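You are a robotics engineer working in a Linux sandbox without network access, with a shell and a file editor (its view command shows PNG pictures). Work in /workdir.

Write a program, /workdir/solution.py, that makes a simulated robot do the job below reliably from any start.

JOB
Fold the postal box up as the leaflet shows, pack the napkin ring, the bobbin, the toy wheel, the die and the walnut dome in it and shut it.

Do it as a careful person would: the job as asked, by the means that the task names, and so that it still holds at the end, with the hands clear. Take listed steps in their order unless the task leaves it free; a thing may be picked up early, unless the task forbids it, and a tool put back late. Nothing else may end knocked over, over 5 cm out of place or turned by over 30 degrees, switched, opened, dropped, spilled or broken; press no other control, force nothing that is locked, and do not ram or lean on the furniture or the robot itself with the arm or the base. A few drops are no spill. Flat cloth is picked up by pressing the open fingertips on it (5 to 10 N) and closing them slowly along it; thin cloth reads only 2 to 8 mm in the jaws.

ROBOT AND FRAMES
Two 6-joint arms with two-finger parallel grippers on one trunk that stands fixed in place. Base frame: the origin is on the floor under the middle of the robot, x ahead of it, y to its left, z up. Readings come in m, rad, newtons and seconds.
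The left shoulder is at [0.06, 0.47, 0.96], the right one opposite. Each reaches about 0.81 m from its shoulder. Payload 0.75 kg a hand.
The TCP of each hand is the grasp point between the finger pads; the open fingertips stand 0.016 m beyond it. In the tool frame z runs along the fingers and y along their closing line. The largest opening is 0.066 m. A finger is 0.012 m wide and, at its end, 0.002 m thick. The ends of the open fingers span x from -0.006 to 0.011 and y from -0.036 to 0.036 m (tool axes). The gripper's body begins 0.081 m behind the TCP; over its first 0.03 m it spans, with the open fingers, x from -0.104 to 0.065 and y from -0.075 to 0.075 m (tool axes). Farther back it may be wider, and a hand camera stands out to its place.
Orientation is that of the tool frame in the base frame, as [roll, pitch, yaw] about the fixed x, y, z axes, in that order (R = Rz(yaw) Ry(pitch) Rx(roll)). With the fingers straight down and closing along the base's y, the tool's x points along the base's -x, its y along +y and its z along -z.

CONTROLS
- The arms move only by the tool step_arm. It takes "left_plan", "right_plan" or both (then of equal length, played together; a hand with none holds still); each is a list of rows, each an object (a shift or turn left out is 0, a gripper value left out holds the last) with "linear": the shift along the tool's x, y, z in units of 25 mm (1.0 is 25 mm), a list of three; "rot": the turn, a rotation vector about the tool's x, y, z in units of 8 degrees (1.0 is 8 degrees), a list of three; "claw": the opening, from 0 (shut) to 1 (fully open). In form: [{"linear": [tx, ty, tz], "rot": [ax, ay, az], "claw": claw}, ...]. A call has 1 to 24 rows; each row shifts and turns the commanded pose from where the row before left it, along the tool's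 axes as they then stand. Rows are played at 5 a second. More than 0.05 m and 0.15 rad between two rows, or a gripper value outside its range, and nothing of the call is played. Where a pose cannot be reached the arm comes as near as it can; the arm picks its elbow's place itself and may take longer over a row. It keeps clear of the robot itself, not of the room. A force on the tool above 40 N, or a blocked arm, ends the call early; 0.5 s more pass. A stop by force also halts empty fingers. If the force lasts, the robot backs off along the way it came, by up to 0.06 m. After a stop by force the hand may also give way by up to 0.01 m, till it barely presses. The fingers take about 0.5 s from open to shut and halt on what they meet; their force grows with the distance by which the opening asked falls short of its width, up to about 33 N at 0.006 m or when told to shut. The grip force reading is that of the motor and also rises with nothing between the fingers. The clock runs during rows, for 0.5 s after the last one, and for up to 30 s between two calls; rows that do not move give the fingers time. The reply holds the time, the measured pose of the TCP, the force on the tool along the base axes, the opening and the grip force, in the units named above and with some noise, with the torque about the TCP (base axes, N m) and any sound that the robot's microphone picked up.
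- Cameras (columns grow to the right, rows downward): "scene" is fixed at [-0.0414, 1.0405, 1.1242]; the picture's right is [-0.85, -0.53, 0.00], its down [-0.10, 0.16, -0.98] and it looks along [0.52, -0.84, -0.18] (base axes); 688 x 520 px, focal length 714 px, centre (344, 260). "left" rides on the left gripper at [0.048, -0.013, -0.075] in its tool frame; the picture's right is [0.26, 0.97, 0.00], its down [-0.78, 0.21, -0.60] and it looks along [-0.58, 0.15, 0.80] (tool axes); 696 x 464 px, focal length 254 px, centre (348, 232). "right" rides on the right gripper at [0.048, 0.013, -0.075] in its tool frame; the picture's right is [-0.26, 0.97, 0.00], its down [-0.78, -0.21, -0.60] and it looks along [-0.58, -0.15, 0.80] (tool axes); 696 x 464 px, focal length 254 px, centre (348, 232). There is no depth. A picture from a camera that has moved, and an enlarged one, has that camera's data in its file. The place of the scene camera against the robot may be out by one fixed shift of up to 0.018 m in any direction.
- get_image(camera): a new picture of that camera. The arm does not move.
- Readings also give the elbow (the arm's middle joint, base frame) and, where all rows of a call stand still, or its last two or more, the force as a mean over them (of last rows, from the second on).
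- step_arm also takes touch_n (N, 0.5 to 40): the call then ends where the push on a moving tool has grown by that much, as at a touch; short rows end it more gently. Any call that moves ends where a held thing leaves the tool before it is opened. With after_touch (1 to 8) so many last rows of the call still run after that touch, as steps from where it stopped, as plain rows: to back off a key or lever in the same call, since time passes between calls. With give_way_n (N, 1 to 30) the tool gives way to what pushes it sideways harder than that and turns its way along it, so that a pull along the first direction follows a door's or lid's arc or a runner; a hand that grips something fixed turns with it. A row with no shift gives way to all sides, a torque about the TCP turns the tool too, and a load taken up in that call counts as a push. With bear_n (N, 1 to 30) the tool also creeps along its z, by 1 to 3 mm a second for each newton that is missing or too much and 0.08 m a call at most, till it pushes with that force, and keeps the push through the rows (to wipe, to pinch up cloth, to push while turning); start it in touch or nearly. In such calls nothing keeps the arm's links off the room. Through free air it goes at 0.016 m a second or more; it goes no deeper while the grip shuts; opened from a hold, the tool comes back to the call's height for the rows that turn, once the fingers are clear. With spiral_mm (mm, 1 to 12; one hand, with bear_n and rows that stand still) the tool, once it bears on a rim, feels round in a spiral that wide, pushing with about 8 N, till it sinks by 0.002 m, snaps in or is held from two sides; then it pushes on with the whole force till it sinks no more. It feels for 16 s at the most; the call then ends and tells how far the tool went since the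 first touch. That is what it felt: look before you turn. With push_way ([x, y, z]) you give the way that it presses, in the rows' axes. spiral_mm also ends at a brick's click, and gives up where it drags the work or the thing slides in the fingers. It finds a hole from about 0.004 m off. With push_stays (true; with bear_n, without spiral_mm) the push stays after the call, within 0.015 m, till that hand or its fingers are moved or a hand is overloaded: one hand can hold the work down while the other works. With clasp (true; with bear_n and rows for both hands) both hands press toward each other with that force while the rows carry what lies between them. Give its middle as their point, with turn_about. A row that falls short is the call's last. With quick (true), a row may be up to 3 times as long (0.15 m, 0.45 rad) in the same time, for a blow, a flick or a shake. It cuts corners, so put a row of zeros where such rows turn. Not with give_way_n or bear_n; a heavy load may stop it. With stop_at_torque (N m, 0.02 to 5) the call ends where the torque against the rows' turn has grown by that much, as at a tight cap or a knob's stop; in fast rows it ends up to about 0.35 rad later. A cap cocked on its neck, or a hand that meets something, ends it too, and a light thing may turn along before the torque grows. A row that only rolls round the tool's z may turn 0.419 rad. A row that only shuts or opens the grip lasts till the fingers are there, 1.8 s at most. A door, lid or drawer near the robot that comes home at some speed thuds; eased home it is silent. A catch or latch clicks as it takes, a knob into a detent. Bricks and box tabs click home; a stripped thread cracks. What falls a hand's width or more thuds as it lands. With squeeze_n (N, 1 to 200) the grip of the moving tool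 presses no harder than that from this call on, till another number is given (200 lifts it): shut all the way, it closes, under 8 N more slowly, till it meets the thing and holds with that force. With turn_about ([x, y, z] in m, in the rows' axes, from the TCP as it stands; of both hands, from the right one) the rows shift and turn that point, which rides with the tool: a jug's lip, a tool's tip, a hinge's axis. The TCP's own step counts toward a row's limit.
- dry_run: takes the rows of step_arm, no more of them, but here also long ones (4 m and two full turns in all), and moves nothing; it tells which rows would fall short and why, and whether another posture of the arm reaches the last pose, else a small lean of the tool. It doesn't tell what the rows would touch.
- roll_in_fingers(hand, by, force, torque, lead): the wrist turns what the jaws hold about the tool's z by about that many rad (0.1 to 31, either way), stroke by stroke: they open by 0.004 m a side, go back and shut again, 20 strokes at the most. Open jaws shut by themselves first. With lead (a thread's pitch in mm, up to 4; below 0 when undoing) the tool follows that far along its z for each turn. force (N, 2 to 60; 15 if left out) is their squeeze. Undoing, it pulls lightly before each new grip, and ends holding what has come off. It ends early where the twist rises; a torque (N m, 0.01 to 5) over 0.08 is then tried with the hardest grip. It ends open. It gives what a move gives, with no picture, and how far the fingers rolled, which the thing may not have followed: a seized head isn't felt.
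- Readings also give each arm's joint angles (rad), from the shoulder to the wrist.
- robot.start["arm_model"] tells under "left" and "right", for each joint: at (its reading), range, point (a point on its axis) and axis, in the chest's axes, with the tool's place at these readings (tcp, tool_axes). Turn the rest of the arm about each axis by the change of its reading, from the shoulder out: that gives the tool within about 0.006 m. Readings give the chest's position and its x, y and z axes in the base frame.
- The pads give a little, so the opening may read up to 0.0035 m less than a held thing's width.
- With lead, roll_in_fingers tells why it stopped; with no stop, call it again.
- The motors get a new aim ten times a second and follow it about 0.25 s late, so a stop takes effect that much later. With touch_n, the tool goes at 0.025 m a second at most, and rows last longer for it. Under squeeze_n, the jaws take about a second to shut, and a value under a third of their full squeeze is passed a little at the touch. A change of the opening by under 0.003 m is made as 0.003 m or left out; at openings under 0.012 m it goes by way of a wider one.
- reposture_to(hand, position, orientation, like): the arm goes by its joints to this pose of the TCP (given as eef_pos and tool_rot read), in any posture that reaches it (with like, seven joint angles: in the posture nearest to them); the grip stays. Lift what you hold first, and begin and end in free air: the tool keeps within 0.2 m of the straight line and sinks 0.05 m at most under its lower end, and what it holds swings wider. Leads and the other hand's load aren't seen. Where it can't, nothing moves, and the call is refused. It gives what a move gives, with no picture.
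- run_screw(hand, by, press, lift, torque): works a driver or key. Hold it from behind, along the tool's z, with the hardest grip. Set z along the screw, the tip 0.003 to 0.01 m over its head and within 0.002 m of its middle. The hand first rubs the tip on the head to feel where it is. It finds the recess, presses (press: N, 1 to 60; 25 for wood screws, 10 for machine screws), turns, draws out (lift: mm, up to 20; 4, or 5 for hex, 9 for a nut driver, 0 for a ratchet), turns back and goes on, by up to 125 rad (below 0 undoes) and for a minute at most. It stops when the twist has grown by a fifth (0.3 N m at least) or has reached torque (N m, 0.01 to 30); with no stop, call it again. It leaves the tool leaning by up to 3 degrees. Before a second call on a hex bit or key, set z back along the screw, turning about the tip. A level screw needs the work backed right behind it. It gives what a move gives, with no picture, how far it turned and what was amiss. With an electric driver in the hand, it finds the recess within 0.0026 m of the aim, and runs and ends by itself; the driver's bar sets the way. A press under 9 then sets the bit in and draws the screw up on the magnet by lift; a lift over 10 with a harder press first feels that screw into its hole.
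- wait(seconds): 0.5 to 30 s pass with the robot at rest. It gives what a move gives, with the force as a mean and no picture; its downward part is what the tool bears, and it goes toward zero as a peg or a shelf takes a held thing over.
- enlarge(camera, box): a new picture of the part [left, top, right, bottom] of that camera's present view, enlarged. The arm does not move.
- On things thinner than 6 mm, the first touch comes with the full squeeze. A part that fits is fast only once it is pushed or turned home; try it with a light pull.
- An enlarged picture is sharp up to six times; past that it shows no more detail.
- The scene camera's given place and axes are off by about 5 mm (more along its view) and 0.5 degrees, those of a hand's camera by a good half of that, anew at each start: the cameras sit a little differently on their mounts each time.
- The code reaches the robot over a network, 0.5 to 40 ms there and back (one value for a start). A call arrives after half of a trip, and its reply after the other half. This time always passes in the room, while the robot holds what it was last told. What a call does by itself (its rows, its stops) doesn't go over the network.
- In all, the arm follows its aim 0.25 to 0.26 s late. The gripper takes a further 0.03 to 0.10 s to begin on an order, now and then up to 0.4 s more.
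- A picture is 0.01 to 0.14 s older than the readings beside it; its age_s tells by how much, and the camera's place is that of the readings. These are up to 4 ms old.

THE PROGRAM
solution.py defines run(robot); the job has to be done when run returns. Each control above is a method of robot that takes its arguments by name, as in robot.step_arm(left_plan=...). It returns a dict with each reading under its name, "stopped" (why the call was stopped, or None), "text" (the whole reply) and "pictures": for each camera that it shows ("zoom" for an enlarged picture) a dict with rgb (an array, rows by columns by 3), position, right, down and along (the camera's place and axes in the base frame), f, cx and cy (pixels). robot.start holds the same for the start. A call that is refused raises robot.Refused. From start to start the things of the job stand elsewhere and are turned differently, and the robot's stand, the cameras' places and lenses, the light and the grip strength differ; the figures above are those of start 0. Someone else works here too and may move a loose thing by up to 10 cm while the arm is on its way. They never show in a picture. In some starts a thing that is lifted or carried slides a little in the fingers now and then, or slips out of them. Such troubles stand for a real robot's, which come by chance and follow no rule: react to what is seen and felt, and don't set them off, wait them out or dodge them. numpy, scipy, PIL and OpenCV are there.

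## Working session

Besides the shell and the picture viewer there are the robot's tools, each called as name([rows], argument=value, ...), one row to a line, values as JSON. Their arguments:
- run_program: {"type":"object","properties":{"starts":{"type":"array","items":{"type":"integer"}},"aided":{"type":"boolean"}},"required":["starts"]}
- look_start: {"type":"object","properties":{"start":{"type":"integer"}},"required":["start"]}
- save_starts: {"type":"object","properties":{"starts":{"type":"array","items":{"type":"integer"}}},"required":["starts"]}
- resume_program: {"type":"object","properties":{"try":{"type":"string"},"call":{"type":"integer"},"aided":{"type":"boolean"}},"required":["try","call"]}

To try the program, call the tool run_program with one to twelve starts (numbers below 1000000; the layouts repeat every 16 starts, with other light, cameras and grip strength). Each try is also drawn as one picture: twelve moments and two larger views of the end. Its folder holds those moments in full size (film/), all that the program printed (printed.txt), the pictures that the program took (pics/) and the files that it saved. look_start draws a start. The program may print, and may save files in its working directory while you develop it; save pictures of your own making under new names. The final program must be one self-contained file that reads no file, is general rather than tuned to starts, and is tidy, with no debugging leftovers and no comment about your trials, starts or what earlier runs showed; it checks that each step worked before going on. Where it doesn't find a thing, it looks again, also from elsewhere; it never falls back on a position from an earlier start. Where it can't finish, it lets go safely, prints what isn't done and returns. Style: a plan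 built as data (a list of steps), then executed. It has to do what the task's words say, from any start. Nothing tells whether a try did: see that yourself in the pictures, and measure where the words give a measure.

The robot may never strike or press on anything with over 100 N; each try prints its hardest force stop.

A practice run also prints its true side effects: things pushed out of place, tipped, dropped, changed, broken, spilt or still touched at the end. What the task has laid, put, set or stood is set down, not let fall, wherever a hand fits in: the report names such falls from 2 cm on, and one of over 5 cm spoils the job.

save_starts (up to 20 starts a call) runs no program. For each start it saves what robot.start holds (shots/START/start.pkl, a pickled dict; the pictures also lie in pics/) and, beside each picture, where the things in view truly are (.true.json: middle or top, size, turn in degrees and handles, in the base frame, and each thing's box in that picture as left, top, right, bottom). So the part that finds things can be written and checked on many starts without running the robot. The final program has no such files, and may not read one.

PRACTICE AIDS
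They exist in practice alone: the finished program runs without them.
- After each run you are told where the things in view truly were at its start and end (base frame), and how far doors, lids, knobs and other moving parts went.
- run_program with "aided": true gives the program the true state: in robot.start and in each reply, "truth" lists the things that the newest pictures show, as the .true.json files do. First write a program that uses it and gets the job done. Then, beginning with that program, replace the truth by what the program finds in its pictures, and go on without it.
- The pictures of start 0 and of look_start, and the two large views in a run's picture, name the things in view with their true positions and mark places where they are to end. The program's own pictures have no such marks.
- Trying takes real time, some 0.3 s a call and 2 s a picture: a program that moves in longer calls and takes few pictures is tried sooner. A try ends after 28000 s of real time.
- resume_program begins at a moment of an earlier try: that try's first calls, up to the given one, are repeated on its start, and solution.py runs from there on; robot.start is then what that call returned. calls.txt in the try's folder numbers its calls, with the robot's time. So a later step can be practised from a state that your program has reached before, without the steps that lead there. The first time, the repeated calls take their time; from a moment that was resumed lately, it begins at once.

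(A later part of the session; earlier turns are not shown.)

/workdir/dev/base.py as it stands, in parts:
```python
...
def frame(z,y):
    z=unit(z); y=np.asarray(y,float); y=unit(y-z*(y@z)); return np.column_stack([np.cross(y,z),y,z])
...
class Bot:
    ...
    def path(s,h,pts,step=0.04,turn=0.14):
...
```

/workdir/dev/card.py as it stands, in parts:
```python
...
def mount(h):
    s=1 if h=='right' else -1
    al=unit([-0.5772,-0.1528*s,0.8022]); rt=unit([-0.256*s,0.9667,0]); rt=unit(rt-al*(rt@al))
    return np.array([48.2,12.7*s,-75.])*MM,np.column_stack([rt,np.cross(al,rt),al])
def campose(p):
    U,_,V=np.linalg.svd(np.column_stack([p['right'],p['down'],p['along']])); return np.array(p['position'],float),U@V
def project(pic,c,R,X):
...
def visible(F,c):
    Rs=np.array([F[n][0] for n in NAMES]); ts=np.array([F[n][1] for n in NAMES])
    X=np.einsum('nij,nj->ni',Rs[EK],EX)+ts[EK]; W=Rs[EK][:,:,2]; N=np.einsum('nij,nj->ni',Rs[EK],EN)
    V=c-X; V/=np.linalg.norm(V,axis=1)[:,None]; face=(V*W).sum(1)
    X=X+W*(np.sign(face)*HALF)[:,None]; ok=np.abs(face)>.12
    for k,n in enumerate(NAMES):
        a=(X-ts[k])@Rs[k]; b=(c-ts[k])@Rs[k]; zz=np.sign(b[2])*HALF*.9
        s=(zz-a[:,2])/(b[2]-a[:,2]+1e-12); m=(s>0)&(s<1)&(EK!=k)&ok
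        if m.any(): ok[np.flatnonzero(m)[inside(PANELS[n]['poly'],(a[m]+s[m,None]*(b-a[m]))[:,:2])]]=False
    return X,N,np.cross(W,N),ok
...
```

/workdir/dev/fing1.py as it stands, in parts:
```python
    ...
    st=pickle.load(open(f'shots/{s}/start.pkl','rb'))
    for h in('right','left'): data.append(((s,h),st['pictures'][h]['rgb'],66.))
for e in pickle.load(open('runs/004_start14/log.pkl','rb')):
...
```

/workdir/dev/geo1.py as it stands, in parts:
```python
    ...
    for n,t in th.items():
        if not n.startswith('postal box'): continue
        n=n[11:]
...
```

```bash
cd /workdir; cat runs/007_start14/out.txt
```

```text
0 dq [  1.  -6.  -3.  19.   3. -12.] lag [ -1.   6.   3. -19.  -3.  12.] F [1.5, -0.1, 1.4] [0.04, 0.09, -0.02] p [ 482.4 -617.2  823.3] [ 480. -620.  820.]
1 dq [ 6.  8. -5. 29.  9. -7.] lag [  4.   2.  -5. -19.   1.  17.] F [-4.1, 1.1, 0.8] [-0.05, -0.11, 0.03] p [ 481.6 -612.4  817.7] [ 482.3 -614.3  818. ]
2 dq [20. 14. -8. 36. 15. 13.] lag [ -0.   6. -12. -16.   5.   7.] F [-5.2, 0.9, -0.2] [-0.05, -0.11, 0.03] p [ 482.9 -605.3  815.8] [ 484.6 -608.6  816. ]
3 dq [ 28.  24. -19.  48.  27.  13.] lag [  2.   6. -11. -18.   3.  17.] F [-4.2, 1.3, 0.4] [-0.08, -0.07, 0.03] p [ 485.  -600.1  814. ] [ 486.7 -602.8  814.1]
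2 dq [ 24.  26. -20.  41.  24.  14.] lag [ -4.  -6.   0. -21.  -4.   6.] F [0.6, -0.5, 0.0] [0.07, 0.13, -0.03] p [ 484.7 -602.9  813.6] [ 484.6 -608.6  816. ]
1 dq [ 13.  25. -16.  33.  17.  -0.] lag [ -3. -15.   6. -23.  -7.  10.] F [3.5, -0.6, 0.4] [0.08, 0.12, -0.02] p [ 482.7 -609.1  812.7] [ 482.3 -614.3  818. ]
0 dq [ 4. 26. -7. 22.  8. -3.] lag [ -4. -26.   7. -22.  -8.   3.] F [4.0, -1.5, -0.3] [0.07, 0.08, 0.03] p [ 479.4 -614.   810.5] [ 480. -620.  820.]
-1 dq [ -7.  26.  -0.  14.   1. -16.] lag [ -3. -36.  10. -24. -11.   6.] F [4.7, -1.4, -1.6] [0.05, 0.08, -0.02] p [ 476.1 -619.5  808.7] [ 477.6 -625.6  822. ]
-2 dq [-20.  17.  14.   6. -14. -36.] lag [ -0. -37.   6. -26.  -6.  16.] F [4.2, -2.2, -1.2] [0.07, 0.09, 0.01] p [ 472.7 -625.6  809.2] [ 475.2 -631.2  824. ]
-3 dq [-30.   8.  21.   1. -21. -43.] lag [ -0. -38.   9. -31.  -9.  13.] F [5.7, -2.3, -1.9] [0.03, 0.07, -0.04] p [ 471.  -630.6  811.2] [ 472.6 -636.7  826. ]
-4 dq [-39.  -4.  39. -11. -40. -52.] lag [ -1. -36.   1. -29.   0.  12.] F [5.5, -2.6, -0.9] [0.05, 0.11, -0.06] p [ 467.8 -635.7  812.5] [ 470.  -642.1  828.1]
-5 dq [-49. -11.  44. -20. -45. -61.] lag [ -1. -39.   6. -30.  -5.  11.] F [4.5, -2.1, -1.1] [0.06, 0.11, -0.02] p [ 465.6 -641.   814.5] [ 467.4 -647.4  830.1]
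-4 dq [-44. -13.  44. -20. -44. -57.] lag [  4. -27.  -4. -20.   4.  17.] F [0.0, 0.6, -1.7] [-0.08, -0.12, 0.01] p [ 466.2 -639.   814.9] [ 470.  -642.1  828.1]
-3 dq [-35. -13.  41.  -6. -33. -49.] lag [  5. -17. -11. -24.   3.  19.] F [-2.8, 1.3, -1.7] [-0.07, -0.09, -0.01] p [ 467.8 -633.   816. ] [ 472.6 -636.7  826. ]
-2 dq [-22. -13.  31.  -3. -25. -31.] lag [  2.  -7. -11. -17.   5.  11.] F [-4.3, 0.5, -0.6] [-0.07, -0.12, 0.02] p [ 471.8 -628.   818. ] [ 475.2 -631.2  824. ]
-1 dq [-16. -14.  20.  14. -11. -30.] lag [  6.   4. -10. -24.   1.  20.] F [-4.7, 1.2, 0.1] [-0.02, -0.09, -0.01] p [ 475.4 -623.5  821.2] [ 477.6 -625.6  822. ]
0 dq [ -3.  -8.  15.  21.  -9. -13.] lag [  3.   8. -15. -21.   9.  13.] F [-4.9, 1.3, 0.6] [-0.04, -0.11, 0.01] p [ 478.1 -616.9  819.6] [ 480. -620.  820.]
0.79 dq [ -1.  52.  11.  20. -67. -10.] lag [  1.   7.   3. -20.  -7.  10.] F [0.3, -1.0, 1.7] [-0.01, 0.09, 0.01] p [ 482.1 -617.7  794.1] [ 480. -620.  790.]
0.77 dq [   2.   95.   15.   20. -115.   -8.] lag [ -2.   7.   5. -20.  -6.   8.] F [0.2, -0.3, 1.6] [0.02, 0.06, 0.03] p [ 483.1 -616.9  774. ] [ 480. -620.  770.]
0.76 dq [   4.  119.   16.   21. -140.   -9.] lag [ -4.   5.   3. -21.  -4.   9.] F [0.3, -0.1, 1.0] [0.01, 0.06, 0.04] p [ 483.2 -616.2  763.2] [ 480. -620.  760.]
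0.755 dq [   3.  131.   17.   20. -151.   -9.] lag [ -3.   4.   3. -20.  -4.   9.] F [0.7, -0.4, 1.7] [0.03, 0.09, -0.02] p [ 482.6 -616.4  757.5] [ 480. -620.  755.]
0.75 dq [   4.  135.   17.   20. -157.   -2.] lag [ -4.  12.   2. -20.  -9.   2.] F [-2.8, 0.4, 9.6] [-0.19, 0.18, -0.12] p [ 483.1 -616.3  755.9] [ 480. -620.  750.]
0.745 dq [   4.  135.   18.   19. -160.   -2.] lag [ -4.  24.   1. -19. -16.   2.] F [-8.2, 1.6, 18.4] [0.28, 0.42, 0.01] p [ 483.3 -616.5  755.7] [ 480. -620.  745.]
0.74 dq [   3.  135.   18.   22. -164.  -18.] lag [ -3.  35.  -0. -22. -24.  18.] F [-13.0, 2.5, 25.3] [0.94, 0.57, 0.35] p [ 484.  -616.6  755.7] [ 480. -620.  740.]
0.735 dq [   3.  135.   17.   22. -165.  -27.] lag [ -3.  47.  -1. -22. -33.  27.] F [-16.4, 2.9, 31.6] [1.16, 0.75, 0.45] p [ 484.3 -616.6  755.6] [ 480. -620.  735.]
STOP stopped in row 1 (right hand): the force on the tool passed its limit at 42 N (the readings are from after the stop); the commanded pose is now the measured one
0.73 dq [   3.  134.   18.   25. -164.  -37.] lag [0. 0. 0. 0. 0. 0.] F [-2.0, 0.4, 6.0] [-0.19, -0.01, 0.05] p [ 484.3 -616.2  756. ] [ 484.3 -616.2  756. ]
STOP stopped in row 1 (right hand): the force on the tool passed its limit at 52 N (the readings are from after the stop); the commanded pose is now the measured one
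0.725 dq [   7.  135.   16.   16. -165.  -43.] lag [0. 0. 0. 0. 0. 0.] F [-2.1, 0.6, 5.7] [0.16, 0.07, 0.09] p [ 485.  -616.1  756. ] [ 485.  -616.1  756. ]
STOP stopped in row 1 (right hand): the force on the tool passed its limit at 43 N (the readings are from after the stop); the commanded pose is now the measured one
0.73 dq [   6.  133.   20.   17. -173.  -44.] lag [0. 0. 0. 0. 0. 0.] F [-2.0, 0.2, 5.1] [0.16, 0.05, 0.11] p [ 485.5 -616.4  756.1] [ 485.5 -616.4  756.1]
0.735 dq [   7.  134.   19.   12. -172.  -22.] lag [ -7.  47.  -2. -12. -26.  22.] F [-14.7, 7.0, 29.4] [1.14, 0.65, 0.36] p [ 485.4 -616.8  755.7] [ 480. -620.  735.]
0.74 dq [   7.  135.   19.   12. -172.  -22.] lag [ -7.  35.  -1. -12. -15.  22.] F [-12.4, 6.4, 29.8] [1.12, 0.44, 0.38] p [ 485.4 -616.8  755.6] [ 480. -620.  740.]
0.745 dq [   7.  134.   18.   11. -170.  -17.] lag [ -7.  24.   0. -11.  -7.  17.] F [-8.1, 5.2, 21.7] [0.83, 0.21, 0.21] p [ 485.1 -616.8  755.8] [ 480. -620.  745.]
0.75 dq [   6.  134.   19.   11. -168.   -3.] lag [ -6.  13.  -0. -11.   2.   3.] F [-4.9, 4.0, 13.1] [0.55, 0.02, 0.06] p [ 484.4 -616.9  755.9] [ 480. -620.  750.]
0.755 dq [   7.  133.   19.    8. -165.   10.] lag [ -7.   2.   1.  -8.  10. -10.] F [1.3, 3.0, 5.3] [0.25, -0.12, -0.05] p [ 484.  -616.9  756.1] [ 480. -620.  755.]
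0.76 dq [   4.  133.   18.   -1. -154.   10.] lag [ -4.  -9.   1.   1.  10. -10.] F [0.7, -0.1, -1.3] [-0.04, -0.13, -0.01] p [ 481.2 -618.8  756.3] [ 480. -620.  760.]
0.765 dq [   3.  133.   18.   -3. -140.   10.] lag [ -3. -20.   1.   3.   8. -10.] F [1.3, 0.0, -2.0] [-0.02, -0.13, -0.05] p [ 478.5 -618.6  756.3] [ 480. -620.  765.]
0.77 dq [   3.  130.   18.   -1. -129.    9.] lag [ -3. -28.   1.   1.   8.  -9.] F [2.5, -0.9, -2.8] [-0.03, -0.14, -0.04] p [ 476.9 -617.9  757.6] [ 480. -620.  770.]
0.775 dq [   2.  120.   19.   -1. -120.    8.] lag [ -2. -29.  -1.   1.  10.  -8.] F [1.9, -0.7, -3.0] [-0.03, -0.08, 0.02] p [ 476.5 -618.2  761.9] [ 480. -620.  775.]
0.78 dq [   2.  109.   18.   -2. -105.    9.] lag [ -2. -29.  -0.   2.   7.  -9.] F [1.1, -0.2, -3.0] [-0.04, -0.12, -0.02] p [ 476.4 -618.1  767.2] [ 480. -620.  780.]
0.785 dq [  2.  98.  19.  -2. -95.   9.] lag [ -2. -28.  -3.   2.   9.  -9.] F [2.0, 0.0, -3.1] [-0.03, -0.07, 0.0] p [ 476.1 -618.   771.8] [ 480. -620.  785.]
0.79 dq [  2.  88.  18.  -2. -84.   9.] lag [ -2. -28.  -3.   2.  10.  -9.] F [1.4, 0.0, -2.5] [-0.01, -0.13, -0.05] p [ 476.1 -618.   776.6] [ 480. -620.  790.]
STOP stopped in row 10 (right hand): the force on the tool changed by as much as was asked; the commanded pose now lies on the row's line, as far along as the tool got
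touch dq [   0.  133.   18.    2. -165.    1.] lag [0. 0. 0. 0. 0. 0.] F [0.9, -0.2, 4.2] [0.13, -0.03, 0.07] p [ 483.2 -620.7  756.5] [ 483.2 -620.7  756.5]
[0.0, -0.0001, 0.9599]
chest axes: [[1.0, 0.0, 0.0001], [0.0, 1.0, -0.0001], [-0.0001, 0.0001, 1.0]]
stops so far: 3, the hardest at 52 N
stopped in row 10 (right hand): the force on the tool changed by as much as was asked; the commanded pose now lies on the row's line, as far along as the tool got
still dq [   1.  133.   18.   -0. -156.    7.] lag [-1. -0. -0.  2. -9. -6.] F [-0.8, 0.3, -0.8] [0.0, -0.16, -0.02] p [ 481.2 -620.   756.3] [ 483.2 -620.7  756.5]
up dq [  1.  53.  14.  -3. -40.   6.] lag [ -0. -26.  -8.   5.  -7.  -5.] F [-0.1, 0.1, -3.0] [-0.03, -0.16, 0.0] p [ 474.8 -618.3  793.1] [ 483.2 -620.7  806.5]
repost dq [ 1. 44. 11. -3. -2.  7.] lag [ -1. -44. -11.   3.   2.  -7.] F [-0.3, 0.1, -2.5] [-0.08, -0.11, 0.01] p [ 470.1 -616.4  797.8] [ 480. -620.  820.]
39.7
still dq [ 1. 43. 12. -2. -3.  6.] lag [ -1. -43. -12.   2.   3.  -6.] F [0.1, 0.1, -3.5] [-0.07, -0.1, 0.01] p [ 470.3 -616.5  798.3] [ 480. -620.  820.]
down dq [   0.  118.   15.   -1. -125.    5.] lag [-0. -5.  5.  1. -7. -5.] F [0.8, 0.2, 0.9] [0.0, 0.17, 0.03] p [ 479.6 -619.9  763.9] [ 480. -620.  765.]
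bear dq [   0.  135.   16.    1. -148.   -4.] lag [ -0. -23.   4.  -1.  15.   4.] F [1.2, -0.3, 10.8] [0.35, 0.03, 0.07] p [ 480.2 -619.9  755.8] [ 480. -620.  765.]
still dq [   0.  135.   16.    1. -148.   -4.] lag [ -0. -22.   4.  -1.  15.   4.] F [0.5, 0.0, 7.8] [0.24, 0.07, 0.09] p [ 480.1 -619.9  755.9] [ 480. -620.  765.]
up dq [ -0.  66.  14.   1. -31.   3.] lag [  0. -57. -11.  -1.  18.  -3.] F [1.6, 0.3, -2.3] [-0.04, -0.12, 0.02] p [ 470.8 -616.7  787.2] [ 480. -620.  815.]
```

```bash
mkdir -p /workdir/src; cd /workdir; cat > src/a_math.py <<'E'
import cv2
import numpy as np
from scipy.optimize import least_squares
from scipy.spatial.transform import Rotation

MM = 1e-3
DEG = np.pi / 180
X_, Y_, UP = np.eye(3)
TABLE = 0.74                    # height of the table top
HALF = 1.5 * MM                 # half the thickness of the card


class Failed(Exception):
    """A step could not be carried out."""


def cross(a, b):
    return np.array([a[1] * b[2] - a[2] * b[1], a[2] * b[0] - a[0] * b[2], a[0] * b[1] - a[1] * b[0]])


def skew(v):
    return np.array([[0, -v[2], v[1]], [v[2], 0, -v[0]], [-v[1], v[0], 0]])


def turn(v):
    """Rotation matrix of a rotation vector."""
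    angle = np.sqrt(v[0] ** 2 + v[1] ** 2 + v[2] ** 2)
    if angle < 1e-12:
        return np.eye(3)
    k = skew(np.asarray(v) / angle)
    return np.eye(3) + np.sin(angle) * k + (1 - np.cos(angle)) * k @ k


def turn_of(R):
    """Rotation vector of a rotation matrix."""
    return Rotation.from_matrix(R).as_rotvec()


def unit(v):
    v = np.asarray(v, float)
    return v / np.linalg.norm(v)


def wrap(a):
    return (a + np.pi) % (2 * np.pi) - np.pi


def axes(z, y):
    """Tool orientation with the fingers along z, closing as nearly along y as can be."""
    z = unit(z)
    y = unit(y - z * (y @ z))
    return np.column_stack([cross(y, z), y, z])


def inside(poly, pts):
    """Which of the 2D points lie in the polygon."""
    a, b = poly[None], np.roll(poly, -1, 0)[None]
    x, y = pts[:, 0, None], pts[:, 1, None]
    dy = b[..., 1] - a[..., 1]
    at = a[..., 0] + (y - a[..., 1]) * (b[..., 0] - a[..., 0]) / np.where(dy == 0, 1, dy)
    return (((a[..., 1] > y) != (b[..., 1] > y)) & (x < at)).sum(1) % 2 == 1
E
cat > src/b_card.py <<'E'


# ---------------------------------------------------------------- the blank
# Box frame: origin in the middle of the base, x towards the front wall, y towards the right side.

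def make_panels():
    panels = {}

    def add(name, parent, hinge, out, outline, creases):
        out = np.array([*out, 0.0])
        panels[name] = dict(parent=parent, at=np.array([*hinge, 0]) * MM, out=out, axis=cross(out, UP),
                            poly=np.array(outline, float) * MM, creases=creases)

    def both(half):
        return half + [(u, -v) for u, v in half[::-1]]

    def one(half, s):
        return [(u, s * v) for u, v in half]

    add("base", None, (0, 0), (1, 0), both([(86.7, 81.5), (-86.6, 81.5)]), {0, 1, 2, 3})
    for s, side in ((1, "right"), (-1, "left")):
        add(f"{side} side", "base", (0, s * 81.5), (0, s),
            one([(83, 81.5), (83, 124.5), (-83, 124.5), (-83, 81.5)], s), {0, 2, 3})
        add(f"{side} front ear", f"{side} side", (83.2, s * 103.5), (1, 0),
            one([(83, 84.7), (138.4, 84.7), (138.4, 112.1), (118, 122.4), (83, 122.4)], s), {4})
        add(f"{side} back ear", f"{side} side", (-83.2, s * 103.5), (-1, 0),
            one([(-83, 84.7), (-132.3, 84.7), (-132.3, 112.4), (-112.7, 122.5), (-83, 122.5)], s), {4})
    add("front wall", "base", (86.7, 0), (1, 0), both([(86.7, 81.5), (92, 82.7), (129.5, 82.7)]), {2, 5})
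    add("wall top", "front wall", (129.5, 0), (1, 0), both([(129.5, 78.8), (136.5, 78.7)]), {1, 3})
    add("inner wall", "wall top", (136.5, 0), (1, 0),
        both([(136.5, 78.6), (176.4, 75.8), (176.4, 62), (179.4, 60), (179.4, 29), (176.4, 27)]), {11})
    add("back wall", "base", (-86.6, 0), (-1, 0), both([(-86.6, 81.6), (-129.7, 81.6)]), {1, 3})
    add("lid", "back wall", (-129.7, 0), (-1, 0), both([(-129.7, 77.5), (-292.4, 77.5)]), {0, 1, 2, 3})
    for s, side in ((1, "right"), (-1, "left")):
        add(f"{side} lid wing", "lid", (-211, s * 77), (0, s),
            one([(-134.6, 77.5), (-136.1, 84.2), (-140.7, 91.2), (-148, 97.6), (-158.1, 104.6), (-173, 112),
                 (-270.9, 112), (-285.1, 77.5)], s), {7})
    add("lid flap", "lid", (-292.4, 0), (-1, 0), both([(-292.4, 72.7), (-326.4, 59.9)]), {3})
    return panels


PANELS = make_panels()
NAMES = list(PANELS)
SLOTS = [np.array([(77.6, s * 26.4), (81.8, s * 26.4), (81.8, s * 63), (77.6, s * 63)]) * MM for s in (1, -1)]


def carried_by(name):
    """Indices of the panels that move when this one turns."""
    out = [NAMES.index(name)]
    for other, panel in PANELS.items():
        if panel["parent"] == name:
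            out += carried_by(other)
    return out


def make_edge_points(step=3.5 * MM):
    """Points on the cut edges of the flat blank, with their outward normals and panel indices."""
    rows = []
    for k, panel in enumerate(PANELS.values()):
        loops = [(panel["poly"], panel["creases"], 1)] + [(slot, (), -1) for slot in SLOTS if k == 0]
        for poly, creases, sense in loops:
            ahead = np.roll(poly, -1, 0)
            sense *= np.sign((poly[:, 0] * ahead[:, 1] - poly[:, 1] * ahead[:, 0]).sum())
            for i, (a, b) in enumerate(zip(poly, ahead)):
                length = np.linalg.norm(b - a)
                if i in creases or length < 4 * MM:
                    continue
                t, n = (b - a) / length, max(1, round((length - 2 * MM) / step))
                for j in range(n):
                    u, v = a + t * (MM + (length - 2 * MM) * (j + 0.5) / n)
                    rows.append((u, v, 0, t[1] * sense, -t[0] * sense, 0, k))
    rows = np.array(rows)
    return rows[:, :3], rows[:, 3:6], rows[:, 6].astype(int)


CARRIED = {name: carried_by(name) for name in NAMES}
EDGE_AT, EDGE_OUT, EDGE_PANEL = make_edge_points()


def panel_frames(angles):
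    """For each panel, the (R, t) that takes a point of the flat blank to the box frame."""
    frames = {"base": (np.eye(3), np.zeros(3))}
    for name, panel in list(PANELS.items())[1:]:
        R0, t0 = frames[panel["parent"]]
        R = turn(panel["axis"] * angles.get(name, 0.0))
        frames[name] = (R0 @ R, t0 + R0 @ (panel["at"] - R @ panel["at"]))
    return frames


def crease(name, angles):
    """A panel's crease in the box frame: middle, direction of the unfolded panel, its inner normal, axis."""
    panel = PANELS[name]
    R, t = panel_frames(angles)[panel["parent"]]
    return R @ panel["at"] + t, R @ panel["out"], R[:, 2], R @ panel["axis"]
E
cat > src/c_vision.py <<'E'


# ---------------------------------------------------------------- pictures

def nominal_mount(hand):
    """Place and axes (right, down, along) of a hand camera in its tool frame."""
    s = 1 if hand == "right" else -1
    along = unit([-0.5772, -0.1528 * s, 0.8022])
    right = unit([-0.256 * s, 0.9667, 0])
    right = unit(right - along * (right @ along))
    return np.array([48.2, 12.7 * s, -75.0]) * MM, np.column_stack([right, cross(along, right), along])


def stated_camera(pic):
    U, _, V = np.linalg.svd(np.column_stack([pic["right"], pic["down"], pic["along"]]))
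    return np.array(pic["position"], float), U @ V


def project(pic, c, R, pts):
    """Pixels and depths of points seen from a camera at c with axes R."""
    Y = (pts - c) @ R
    centre = np.array([pic["cx"], pic["cy"]]) - 0.5
    return centre + pic["f"] * Y[..., :2] / np.maximum(Y[..., 2:], 1e-4), Y[..., 2]


def profiles(image, px, normals, offsets):
    """Image values along short lines across an edge."""
    total = 0
    for side in (-1, 0, 1):
        start = px + side * normals[:, ::-1] * [1, -1]
        mx, my = [(start[:, j, None] + normals[:, j, None] * offsets).astype("f4") for j in (0, 1)]
        total = total + cv2.remap(image, mx, my, cv2.INTER_CUBIC, borderMode=cv2.BORDER_REPLICATE)
    return total / 3


def image_normals(px, ahead, outside):
    t = ahead - px
    n = (t / np.linalg.norm(t, axis=1)[:, None])[:, ::-1] * [1, -1]
    return n * np.sign(((outside - px) * n).sum(1))[:, None]


def finger_outline(opening):
    """Points on the fingers' silhouette (tool frame), points just ahead of them, and points inside."""
    rows = []
    for s in (1, -1):
        a, a2, b, b2, c = (np.array([x, s * (opening / MM / 2 + y), z]) * MM for x, y, z in (
            (7.6, 2.77, 16), (15.13, 18.76, -21.1), (-2.08, 0.2, 16), (-20.83, 5.36, -36.1), (7.6, 0.2, 16)))
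        for p, q, ts in ((a, a2, np.linspace(0.1, 1, 10)), (b, b2, np.linspace(0.1, 1, 10)),
                         (c, b, np.linspace(0.3, 0.7, 4))):
            rows += [(p + (q - p) * t, p + (q - p) * (t + 0.01), (a2 + b2 + b + c) / 4) for t in ts]
    return np.array(rows).transpose(1, 0, 2)


def fit_mount(pic, hand, opening):
    """Where the hand camera really sits, from the fingers in its picture; with the share that fitted."""
    c0, R0 = nominal_mount(hand)
    pts, ahead, within = finger_outline(opening)
    grey = pic["rgb"].astype("f4").mean(2)

    def pixels(d, p):
        return project(pic, c0 + d[:3] * MM, R0 @ turn(d[3:] * 1e-3), p)[0]

    d = np.zeros(6)
    for reach in (18, 12, 6, 4, 3):
        px = pixels(d, pts)
        n = -image_normals(px, pixels(d, ahead), pixels(d, within))
        offsets = np.arange(-reach - 1, reach + 1.1, 0.25)
        values = profiles(grey, px, n, offsets)
        rise = (values[:, 8:] - values[:, :-8]) * (values[:, :-8] < 75)
        found = rise.max(1) > 20
        edge = px + n * offsets[4:-4][rise.argmax(1)][:, None]
        fit = least_squares(lambda x: np.r_[((pixels(x, pts) - edge) * n).sum(1) * found, x * 0.1], d,
                            loss="soft_l1" if reach > 6 else "cauchy", f_scale=2 if reach > 6 else 0.5)
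        d = fit.x
    return (c0 + d[:3] * MM, R0 @ turn(d[3:] * 1e-3)), np.mean(found & (np.abs(fit.fun[:-6]) < 0.5))


def place_edges(frames, eye, which=slice(None)):
    """Edge points on the faces turned to the eye, with outward and face normals, and how squarely they are seen."""
    k = EDGE_PANEL[which]
    Rs = np.array([frames[name][0] for name in NAMES])[k]
    pts = np.einsum("nij,nj->ni", Rs, EDGE_AT[which]) + np.array([frames[name][1] for name in NAMES])[k]
    sight = eye - pts
    facing = (sight * Rs[:, :, 2]).sum(1) / np.linalg.norm(sight, axis=1)
    pts += Rs[:, :, 2] * (np.sign(facing) * HALF)[:, None]
    return pts, np.einsum("nij,nj->ni", Rs, EDGE_OUT[which]), Rs[:, :, 2], np.abs(facing)


def unhidden(frames, eye, pts, own):
    """Which points no other panel hides from the eye."""
    free = np.ones(len(pts), bool)
    for k, name in enumerate(NAMES):
        R, t = frames[name]
        a, b = (pts - t) @ R, (eye - t) @ R
        s = (np.sign(b[2]) * HALF * 0.9 - a[:, 2]) / (b[2] - a[:, 2] + 1e-12)
        i = np.flatnonzero((s > 0) & (s < 1) & (own != k) & free)
        if len(i):
            free[i[inside(PANELS[name]["poly"], (a[i] + s[i, None] * (b - a[i]))[:, :2])]] = False
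    return free


class View:
    """A picture prepared for fitting the card's edges."""

    def __init__(self, pic):
        self.pic = pic
        rgb = pic["rgb"].astype("f4")
        self.card = cv2.GaussianBlur(rgb[..., 0] - 0.5 * rgb[..., 2], (0, 0), 0.6)
        black = (rgb.max(2) < 75) & (rgb[..., 0] - rgb[..., 2] < 8 + 0.2 * rgb[..., 0])
        black = cv2.morphologyEx(black.astype("u1"), cv2.MORPH_OPEN, np.ones((7, 7), "u1"))
        self.robot = cv2.dilate(black, np.ones((9, 9), "u1")).astype("f4")

    def edges(self, c, R, angles):
        """The edge points in sight: indices, pixels and outward normals in the picture."""
        frames = panel_frames(angles)
        pts, out, face, facing = place_edges(frames, c)
        px, depth = project(self.pic, c, R, pts)
        size = np.array(self.card.shape[::-1])
        i = np.flatnonzero((facing > 0.12) & (depth > 0.02) & (px > 4).all(1) & (px < size - 5).all(1))
        i = i[self.robot[px[i, 1].astype(int), px[i, 0].astype(int)] == 0]
        i = i[unhidden(frames, c, pts[i], EDGE_PANEL[i])]
        ahead = project(self.pic, c, R, pts[i] + np.cross(face[i], out[i]) * MM)[0]
        return i, px[i], image_normals(px[i], ahead, project(self.pic, c, R, pts[i] + out[i] * MM)[0])

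    def steps(self, px, n, reach):
        """How strongly the card ends at each offset across the given edge points."""
        offsets = np.arange(-reach - 1, reach + 1.1, 0.25)
        values = profiles(self.card, px, n, offsets)
        offsets = offsets[4:-4]
        return offsets, (values[:, :-8] - values[:, 8:]) * (profiles(self.robot, px, n, offsets) < 0.5)

    def fit(self, c, R, angles, free, prior, reaches):
        """Refine the camera's pose in the box frame and the free angles; prior is their covariance."""
        angles, x, info = dict(angles), np.zeros(len(prior)), np.linalg.inv(prior)
        for reach in reaches:
            i, px, n = self.edges(c, R, angles)
            if len(i) < 8:
                return None
            offsets, drop = self.steps(px, n, reach)
            j = (np.minimum(drop, 60) * np.exp(-0.72 * (offsets / reach) ** 2)).argmax(1)
            row = np.arange(len(j))
            for _ in range(10):
                on = drop[row, np.minimum(j + 1, len(offsets) - 1)] > drop[row, j]
                j = j + on - (~on & (drop[row, np.maximum(j - 1, 0)] > drop[row, j]))
            edge, trust = px + n * offsets[j][:, None], np.clip((drop[row, j] - 6) / 15, 0, 1)
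            for _ in range(4):
                pts = place_edges(panel_frames(angles), c, i)[0]
                px, depth = project(self.pic, c, R, pts)
                miss = ((edge - px) * n).sum(1)
                slope = np.c_[n, -(n * ((pts - c) @ R)[:, :2]).sum(1) / depth] * (self.pic["f"] / depth)[:, None] @ R.T
                columns = [-slope, -np.cross(pts - c, slope)]
                for name in free:
                    at, _, _, axis = crease(name, angles)
                    moved = np.isin(EDGE_PANEL[i], CARRIED[name])
                    columns.append(((np.cross(axis, pts - at) * slope).sum(1) * moved)[:, None])
                J = np.hstack(columns)
                weight = trust / (1 + (5 * miss / reach) ** 2) ** 2 / (1 + reach / 4) ** 2
                normal = J.T @ (J * weight[:, None]) + info
                d = np.linalg.solve(normal, J.T @ (weight * miss) - info @ x)
                x, c, R = x + d, c + d[:3], turn(d[3:6]) @ R
                for name, change in zip(free, d[6:]):
                    angles[name] = angles.get(name, 0.0) + change
        good = (np.abs(miss) < 1.2) & (trust > 0.3)
        return dict(c=c, R=R, angles=angles, x=x, cov=np.linalg.inv(normal), good=good, panel=EDGE_PANEL[i])
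E
cat > src/d_arm.py <<'E'


# ---------------------------------------------------------------- the arms

JOINTS = [0, 1, 3, 4, 5, 6]     # the six real joints among the seven readings
STIFFNESS = np.array([43, 265, 227, 10.4, 37, 10.4])            # N m / rad
OPEN = 0.066                    # largest opening
TIP = np.array([2.75, 0, 16]) * MM                              # between the fingertips, tool frame


def shoulder(hand):
    return np.array([0.06, 0.47 if hand == "left" else -0.47, 0.96])


def forward(hand, q):
    """TCP, tool axes and Jacobian at these joint angles."""
    s = -1 if hand == "left" else 1
    p, R, points, spin = shoulder(hand), np.eye(3), [], []
    links = ((0, 0, 0), (0.06, 0, 0.3), (0, 0, 0.3), (0, 0, 0), (0, 0, 0), (0, 0, 0.2))
    for angle, axis, link in zip(q, (s * UP, Y_, Y_, s * UP, Y_, s * UP), links):
        points.append(p)
        spin.append(R @ axis)
        R = R @ turn(axis * angle)
        p = p + R @ link
    return p, R, np.vstack([np.cross(spin, p - np.array(points)).T, np.array(spin).T])


def inverse(hand, p, R):
    """Joint angles (elbow up, wrist bent down) for tool poses; NaN where they are out of reach."""
    s = -1 if hand == "left" else 1
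    w = p - 0.2 * R[..., 2] - shoulder(hand)
    r = np.hypot(w[..., 0], w[..., 1])
    far, upper, bend = np.hypot(r, w[..., 2]), np.hypot(0.06, 0.3), np.arctan2(0.06, 0.3)
    with np.errstate(invalid="ignore"):
        lift = np.arctan2(r, w[..., 2]) - np.arccos((upper ** 2 + far ** 2 - 0.09) / (2 * upper * far)) - bend
        elbow = np.pi - np.arccos((upper ** 2 + 0.09 - far ** 2) / (0.6 * upper)) + bend
    waist = np.arctan2(w[..., 1], w[..., 0])
    cw, sw, ce, se = np.cos(waist), np.sin(waist), np.cos(lift + elbow), np.sin(lift + elbow)
    forearm = np.stack([np.stack(row, -1) for row in (
        (cw * ce, sw * ce, -se), (-sw, cw, 0 * cw), (cw * se, sw * se, ce))], -2)
    M = forearm @ R
    return np.stack([s * waist, lift, elbow, s * np.arctan2(M[..., 1, 2], M[..., 0, 2]),
                     np.arccos(np.clip(M[..., 2, 2], -1, 1)), s * np.arctan2(M[..., 2, 1], -M[..., 2, 0])], -1)


class Arm:
    """One arm: its readings, its calibration, and moves that allow for its joints' friction."""

    def __init__(self, robot, hand, errors):
        self.robot, self.hand = robot, hand
        self.errors = errors    # joint offsets, tool shift, base shift, and what is left over near here
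        self.read(robot.start)
        self.command = forward(hand, self.q)[:2]
        self.goal = self.q.copy()
        self.opening = OPEN
        self.sense = np.zeros(6)
        self.drag = np.array([3.5, 20, 9, 4, 5, 4]) * 1e-3      # lag of a joint that moves on
        self.bias = np.array([0, -10, -2, 0, 0, 0]) * 1e-3
        self.load = np.zeros(6)                                 # command offset that makes a push
        self.travel = 0.0
        self.mount = nominal_mount(hand)

    def read(self, reply):
        h = self.hand
        R = Rotation.from_euler("xyz", reply[h + "_tool_rot"]).as_matrix()
        self.q = inverse(h, np.array(reply[h + "_eef_pos"]), R)
        joints = np.array(reply[h + "_joint angles"])[JOINTS]
        if not np.abs(self.q - joints).max() < 0.02:
            self.q = joints
        self.force = np.array(reply.get(h + "_mean force", reply[h + "_force"]))
        self.torque = np.array(reply[h + "_wrist_torque"])
        self.width = reply[h + "_grip_width"]
        self.text = reply["text"]

    def pose(self, q=None):
        """Best estimate of the true TCP and tool axes."""
        e = self.errors
        p, R, _ = forward(self.hand, (self.q if q is None else q) + e[:6])
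        return p + R @ e[6:9] + e[9:12] + e[12:15], turn(e[15:18]) @ R

    def joints_for(self, p, R):
        e = self.errors
        R = turn(-e[15:18]) @ R
        return inverse(self.hand, p - R @ e[6:9] - e[9:12] - e[12:15], R) - e[:6]

    def rows(self, path, pace=1.0):
        """Rows that lead through (joints, opening, push) points, each joint's friction added."""
        rows = []
        for q, opening, push in path:
            change = q - self.goal
            self.sense = np.clip(self.sense + change / 0.002, -1, 1)
            self.travel += np.abs(change).max()
            self.goal = q
            self.load = forward(self.hand, q)[2][:3].T @ push / STIFFNESS
            p, R, _ = forward(self.hand, q + self.bias + self.drag * self.sense + self.load)
            p0, R0 = self.command
            shift, spin = p - p0, turn_of(R0.T @ R)
            n = int(max(np.linalg.norm(shift) / 0.049, np.linalg.norm(spin) / 0.145) / pace) + 1
            for k in range(n):
                row = {"linear": (R0.T @ shift / n / 0.025).tolist(), "rot": (spin / n / (8 * DEG)).tolist()}
                if opening != self.opening:
                    row["claw"] = float(np.clip((self.opening + (opening - self.opening) * (k + 1) / n) / OPEN, 0, 1))
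                rows.append(row)
                R0 = R0 @ turn(spin / n)
            self.command, self.opening = (p, R), opening
        return rows

    def play(self, rows, **options):
        for k in range(0, len(rows), 24):
            reply = self.robot.step_arm(**{self.hand + "_plan": rows[k:k + 24]}, **options)
            self.read(reply)
            if reply["stopped"]:
                self.command, self.goal = forward(self.hand, self.q)[:2], self.q.copy()
                raise Failed(f"the {self.hand} arm was stopped: {reply['stopped']}")

    def learn(self, start, gain=0.8):
        """After a move in free air, take the lag that is left into the joints' bias."""
        moved = (np.abs(self.q - start) > 0.004) & (np.abs(self.sense) == 1)
        self.bias += np.where(moved, gain, 0.5) * np.clip(self.goal - self.q, -0.03, 0.03)

    def move(self, poses, opening=None, push=np.zeros(3), step=6 * MM, spin=3 * DEG, rest=1, free=False, **options):
        """Straight lines through true tool poses, each (p, R) or (p, R, opening)."""
        (p0, R0), o0, path, start = self.pose(self.goal), self.opening, [], self.q
        for p, R, *rest_of in poses:
            o = rest_of[0] if rest_of else o0 if opening is None else opening
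            w = turn_of(R0.T @ R)
            n = int(max(np.linalg.norm(p - p0) / step, np.linalg.norm(w) / spin)) + 1
            for t in np.arange(1, n + 1) / n:
                q = self.joints_for(p0 + (p - p0) * t, R0 @ turn(w * t))
                if np.isnan(q).any():
                    raise Failed(f"out of the {self.hand} arm's reach")
                path.append((q, o if t == 1 else o0 + (o - o0) * t, push))
            p0, R0, o0 = p, R, o
        self.play(self.rows(path) + [{"linear": [0, 0, 0]}] * rest, **options)
        if free:
            self.learn(start)

    def swing(self, q, opening=None):
        """A move by the joints, in free air."""
        start, q0 = self.q, self.goal
        reach = np.abs(q - q0) * [1, 1, 1, 0.6, 0.6, 0.6]
        n = int(reach.max() / 0.07) + 1
        opening = self.opening if opening is None else opening
        ts = (1 - np.cos(np.pi * np.arange(1, n + 2) / (n + 1))) / 2
        self.play(self.rows([(q0 + (q - q0) * t, opening, np.zeros(3)) for t in ts]) + [{"linear": [0, 0, 0]}])
        self.learn(start)

    def settle(self, p, R, within=0.8 * MM, tries=3):
        """Come to rest at a pose in free air."""
        for _ in range(tries):
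            self.move([(p, R)], free=True)
            now, axes_now = self.pose()
            if np.linalg.norm(now - p) < within and np.linalg.norm(turn_of(axes_now @ R.T)) < 0.7 * DEG:
                break

    def grip(self, opening, **options):
        self.play([{"linear": [0, 0, 0], "claw": opening / OPEN}, {"linear": [0, 0, 0]}], **options)
        self.opening = opening
E
cat > dev/exp.py <<'E'
# development harness: tracking filter + logging
import sys,pickle,glob
for f in sorted(glob.glob('/workdir/src/[a-d]_*.py')): exec(compile(open(f).read(),f,'exec'))
np.set_printoptions(linewidth=200,suppress=True)
LOCAL=np.r_[[.7*MM]*3,[.2*DEG]*3]
class World:
    def __init__(s,robot):
        sys.stdout=open('out.txt','w',buffering=1)
        s.robot=robot; s.x=np.zeros(39); one=np.r_[np.array([.3,.6,.8,1,1.8,3.5])*DEG,[1*MM]*3,[2.5*MM]*3,LOCAL]
        s.P=np.diag(np.r_[one,one,.003,.003,.02]**2); s.arms={h:Arm(robot,h,s.x[18*k:18*k+18]) for k,h in enumerate(('left','right'))}
        s.ang={}; s.n=0; s.truth={t['name']:t for t in robot.start.get('truth',[])}; s.log=[]
        for h,a in s.arms.items():
            if h in robot.start['pictures']:
                m,g=fit_mount(robot.start['pictures'][h],h,a.width); a.mount=m; print(h,'mount',(m[0]*1e3).round(1),g)
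        if s.truth: s.cheat()
    def cheat(s):
        t=s.truth['postal box']; s.x[36:]=t['centre'][0],t['centre'][1],(t['yaw']-90)*DEG
        for n in NAMES[1:]:
            if 'postal box '+n in s.truth: s.ang[n]=s.truth['postal box '+n]['now']*DEG
    def box(s): return np.array([s.x[36],s.x[37],TABLE+HALF]),turn(UP*s.x[38])
    def W(s,p,R): t,B=s.box(); return t+B@p,B@R
    def B(s,p,R): t,B=s.box(); return B.T@(p-t),B.T@R
    def moved(s,d=.005,a=.03): s.P[36:,36:]+=np.diag([d,d,a])**2
    def shot(s,cam,box=None):
        r=s.robot.enlarge(camera=cam,box=box) if box else s.robot.get_image(camera=cam)
        s.now={t['name']:t for t in r.get('truth',[])}; s.truth.update(s.now)
        return r['pictures']['zoom' if box else cam]
    def tell(s):
        print('    TRUE',{k[11:]:round(t['now']) for k,t in s.now.items() if abs(t.get('now',0))>.6},[(t['centre'],t['yaw'],t['tilt']) for k,t in s.now.items() if k=='postal box'])
    def scene(s,at,half=.13,tag='s'):
        sc=s.robot.start['pictures']['scene'] if 'scene' in s.robot.start['pictures'] else s.__dict__.setdefault('sc',None) or s.shot('scene'); s.sc=sc
        px,z=project(sc,*stated_camera(sc),s.W(np.array(at)*MM,np.eye(3))[0]); r=half*sc['f']/z
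        x0=int(np.clip(px[0]-r,0,688-2*r)); y0=int(np.clip(px[1]-r*.76,0,520-1.52*r))
        p=s.shot('scene',[x0,y0,int(x0+2*r),int(y0+1.51*r)]); s.n+=1; cv2.imwrite(f'v{s.n:03d}_{tag}.png',p['rgb'][...,::-1]); s.tell()
    def look(s,h,free=(),reaches=(16,10,6,4,3),asd=.3,tag='h',update=True):
        a=s.arms[h]; k=18*(h=='right'); pic=s.shot(h); v=View(pic)
        keep=np.exp(-a.travel/.7); a.travel=0; i=slice(k+12,k+18); s.x[i]*=keep; s.P[i]*=keep; s.P[:,i]*=keep; s.P[i,i]+=np.diag(LOCAL**2)*(1-keep**2)
        p,R=a.pose(); c=p+R@a.mount[0]; t,B=s.box(); H=np.zeros((6,39)); L=np.eye(6); L[:3,3:]=-skew(c-p)
        H[:,k:k+6]=L@forward(h,a.q)[2]; H[:3,k+6:k+9]=R; H[:3,k+9:k+12]=np.eye(3); H[:,i]=L; H[0,36]=H[1,37]=H[5,38]=-1; H[:3,38]=-cross(UP,c-t)
        H=np.vstack([B.T@H[:3],B.T@H[3:]]); S=H@s.P@H.T+np.diag([.2*MM]*3+[.05*DEG]*3)**2
        prior=np.eye(6+len(free))*asd**2; prior[:6,:6]=S; c0,R0=s.B(c,R@a.mount[1])
        f=v.fit(c0,R0,s.ang,free,prior,reaches); s.n+=1
        s.log.append(dict(pic=pic,c=c0,R=R0,ang=dict(s.ang),free=free,prior=prior,truth=s.now,n=s.n))
        im=pic['rgb'].copy()
        if f:
            if update:
                G=s.P@H.T@np.linalg.inv(S); s.x+=G@f['x'][:6]; s.P-=G@(S-f['cov'][:6,:6])@G.T; s.ang=f['angles']
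            print(f'  look {s.n}',len(f['good']),f['good'].mean().round(2),'dx',(f['x'][:3]*1e3).round(1),(f['x'][3:6]/DEG).round(1),'box',s.x[36:38].round(4),round(s.x[38]/DEG+90,1),{n:round(f['angles'][n]/DEG) for n in free})
            for q,g in zip(v.edges(f['c'],f['R'],f['angles'])[1],range(9999)): cv2.circle(im,tuple(np.round(q).astype(int)),1,(255,0,0),-1)
        cv2.imwrite(f'v{s.n:03d}_{tag}.png',im[...,::-1]); s.tell(); return f
    def rep(s,h,tag=''):
        a=s.arms[h]; p,R=s.B(*a.pose()); g,Rg=s.B(*a.pose(a.goal)); t,B=s.box()
        print(tag,'tip',((p+R@TIP)*1e3).round(1),'err',((p-g)*1e3).round(1),(turn_of(R@Rg.T)/DEG).round(1),'F',(B.T@a.force).round(1),'T',(B.T@a.torque).round(2),'w',round(a.width*1e3,1),[l for l in a.text.split('\n') if 'sound' in l or 'hear' in l or 'click' in l])
    def done(s): pickle.dump(s.log,open('log.pkl','wb')); pickle.dump(s.state(),open('state.pkl','wb'))
    def state(s): return dict(x=s.x.copy(),P=s.P.copy(),ang=dict(s.ang),arms={h:{k:v for k,v in a.__dict__.items() if k not in('robot','errors')} for h,a in s.arms.items()})
    def restore(s,path):
        d=pickle.load(open(path,'rb')); s.x[:]=d['x']; s.P=d['P']; s.ang=d['ang']
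        for h,a in s.arms.items(): a.__dict__.update(d['arms'][h])
def tool(at,z,y,finger=0,opening=0.):
    """pose with a fingertip (finger=+-1 along y) or the middle between the tips at a point"""
    R=axes(np.array(z,float),np.array(y,float)); return np.array(at,float)-R@(TIP+Y_*finger*opening/2),R
E
cat > solution.py <<'E'
import sys; sys.path.insert(0,'/workdir/dev')
from exp import *
def run(robot):
    w=World(robot); a=w.arms['right']; h='right'
    try:
        for at,z,y in (((-.05,0,.16),(0,0,-1),(1,0,0)),((-.12,.03,.12),(.3,-.3,-1),(1,-1,0)),((-.2,0.03,.1),(0,-.3,-1),(0,-1,0)),((-.2,0.05,.08),(0,.3,-1),(0,-1,0))):
            a.swing(a.joints_for(*w.W(*tool(at,z,y)))); w.rep(h); w.look(h,reaches=(32,32,24,16,10,6,4,3))
        print((w.x[18:24]/DEG).round(2),(w.x[24:33]*1e3).round(1))
        # pinch the right wing: tool y = -v, so finger +1 is the inner one
        def P(v,z,tilt,o): 
            T=turn(X_*tilt*DEG); return (*w.W(*tool((-.225,v*MM,z*MM),T@-UP,T@-Y_,1,o*MM)),o*MM)
        a.move([P(50,15,-3,66)],free=True); a.settle(*P(50,12,-3,66)[:2]); w.rep(h,'above'); w.look(h)
        a.move([P(50,3,-3,66)],step=2*MM); w.rep(h,'near')
        for F in (4,8):
            a.move([P(50,1.5,-3,66)],push=-UP*F); w.rep(h,'press')
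        w.scene((-225,90,10),.07)
        for o,t in ((63,-3),(60,-2),(57,2),(54,8),(51,15),(48,22),(45,30),(42,38)):
            a.move([P(50+(62-o)*.8,1.5,t,o)],push=-UP*8,rest=0); w.rep(h,f'pinch {o} {t}'); w.scene((-225,90,10),.07)
        a.grip(.066); p,R=a.pose(); a.move([(p+UP*.05,R)]); w.scene((-225,90,10),.07)
        robot.wait(seconds=10); w.scene((-225,90,10),.07)
    finally: w.done()
E
```

```text
(no output)
```

run_program(starts=[14], aided=true)

```text
start 14: the program ran to its end; ended at 46 s after 38 calls; force stops 0; side effects: none; picture: runs/008_start14/film.png
truly, at the start (base frame, m): postal box middle [0.531, -0.196, 0.741], turned -175.0 degrees; napkin ring middle [0.456, 0.033, 0.754], turned -90.0 degrees; postal box inside top [0.531, -0.197, 0.743], turned -175.0 degrees; bobbin middle [0.549, 0.169, 0.756], turned -86.0 degrees; toy wheel middle [0.604, 0.059, 0.75], turned -82.0 degrees; die middle [0.572, 0.23, 0.755], turned -72.0 degrees; walnut dome middle [0.642, 0.137, 0.754], turned -84.0 degrees; postal box right side middle [0.428, -0.205, 0.741], turned to 0.0 degrees (shut 90.0, open 0.0); postal box right front ear middle [0.418, -0.095, 0.741], turned to -0.0 degrees (shut 90.0, open 0.0); postal box right back ear middle [0.438, -0.312, 0.741], turned to 0.0 degrees (shut 90.0, open 0.0); postal box front wall middle [0.521, -0.088, 0.741], turned to -0.0 degrees (shut 90.0, open 0.0); postal box wall top middle [0.519, -0.063, 0.741], turned to 0.0 degrees (shut 90.0, open 0.0); postal box inner wall middle [0.517, -0.039, 0.741], turned to 0.0 degrees (shut 90.0, open 0.0); postal box back wall middle [0.54, -0.304, 0.741], turned to -0.0 degrees (shut 90.0, open 0.0); brass corner pin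 middle [0.347, 0.433, 0.788], turned -90.0 degrees; brass corner pin middle [0.299, 0.433, 0.788], turned -90.0 degrees
truly, at the end (base frame, m): postal box middle [0.535, -0.196, 0.742], turned -175.0 degrees; napkin ring middle [0.456, 0.033, 0.754], turned -90.0 degrees; postal box inside top [0.535, -0.198, 0.743], turned -175.0 degrees; bobbin middle [0.549, 0.169, 0.756], turned -86.0 degrees; toy wheel middle [0.604, 0.059, 0.75], turned -82.0 degrees; die middle [0.572, 0.23, 0.755], turned -72.0 degrees; walnut dome middle [0.642, 0.137, 0.754], turned -84.0 degrees; postal box right lid wing middle [0.461, -0.417, 0.742], turned to 1.4 degrees (shut 90.0, open 0.0); postal box lid middle [0.553, -0.406, 0.741], turned to 0.3 degrees (shut 90.0, open 0.0); postal box lid flap middle [0.562, -0.504, 0.742], turned to 0.2 degrees (shut 90.0, open 0.0); postal box right back ear middle [0.442, -0.312, 0.742], turned to -0.0 degrees (shut 90.0, open 0.0); postal box back wall middle [0.544, -0.304, 0.742], turned to -0.4 degrees (shut 90.0, open 0.0); postal box left lid wing middle [0.647, -0.401, 0.742], turned to 0.3 degrees (shut 90.0, open 0.0); postal box right side middle [0.432, -0.205, 0.742], turned to 0.2 degrees (shut 90.0, open 0.0); postal box left side middle [0.638, -0.187, 0.742], turned to -0.0 degrees (shut 90.0, open 0.0); brass corner pin middle [0.347, 0.433, 0.788], turned -90.0 degrees
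truly, parts that move: postal box right side turns from 90 (shut) to 0 (open) degrees: 0 at the start, 0 to 0.2 on the way, 0.2 at the end; postal box right front ear turns from 90 (shut) to 0 (open) degrees: -0 at the start, -0 to -0 on the way, -0 at the end; postal box right back ear turns from 90 (shut) to 0 (open) degrees: 0 at the start, 0 to 0 on the way, -0 at the end; postal box front wall turns from 90 (shut) to 0 (open) degrees: -0 at the start, -0 to -0 on the way, -0 at the end; postal box wall top turns from 90 (shut) to 0 (open) degrees: 0 at the start, 0 to 0 on the way, 0 at the end; postal box inner wall turns from 90 (shut) to 0 (open) degrees: 0 at the start, 0 to 0 on the way, 0 at the end; postal box back wall turns from 90 (shut) to 0 (open) degrees: -0 at the start, -0.6 to -0 on the way, -0.4 at the end; postal box left side turns from 90 (shut) to 0 (open) degrees: 0 at the start, 0 to 0 on the way, -0 at the end
```

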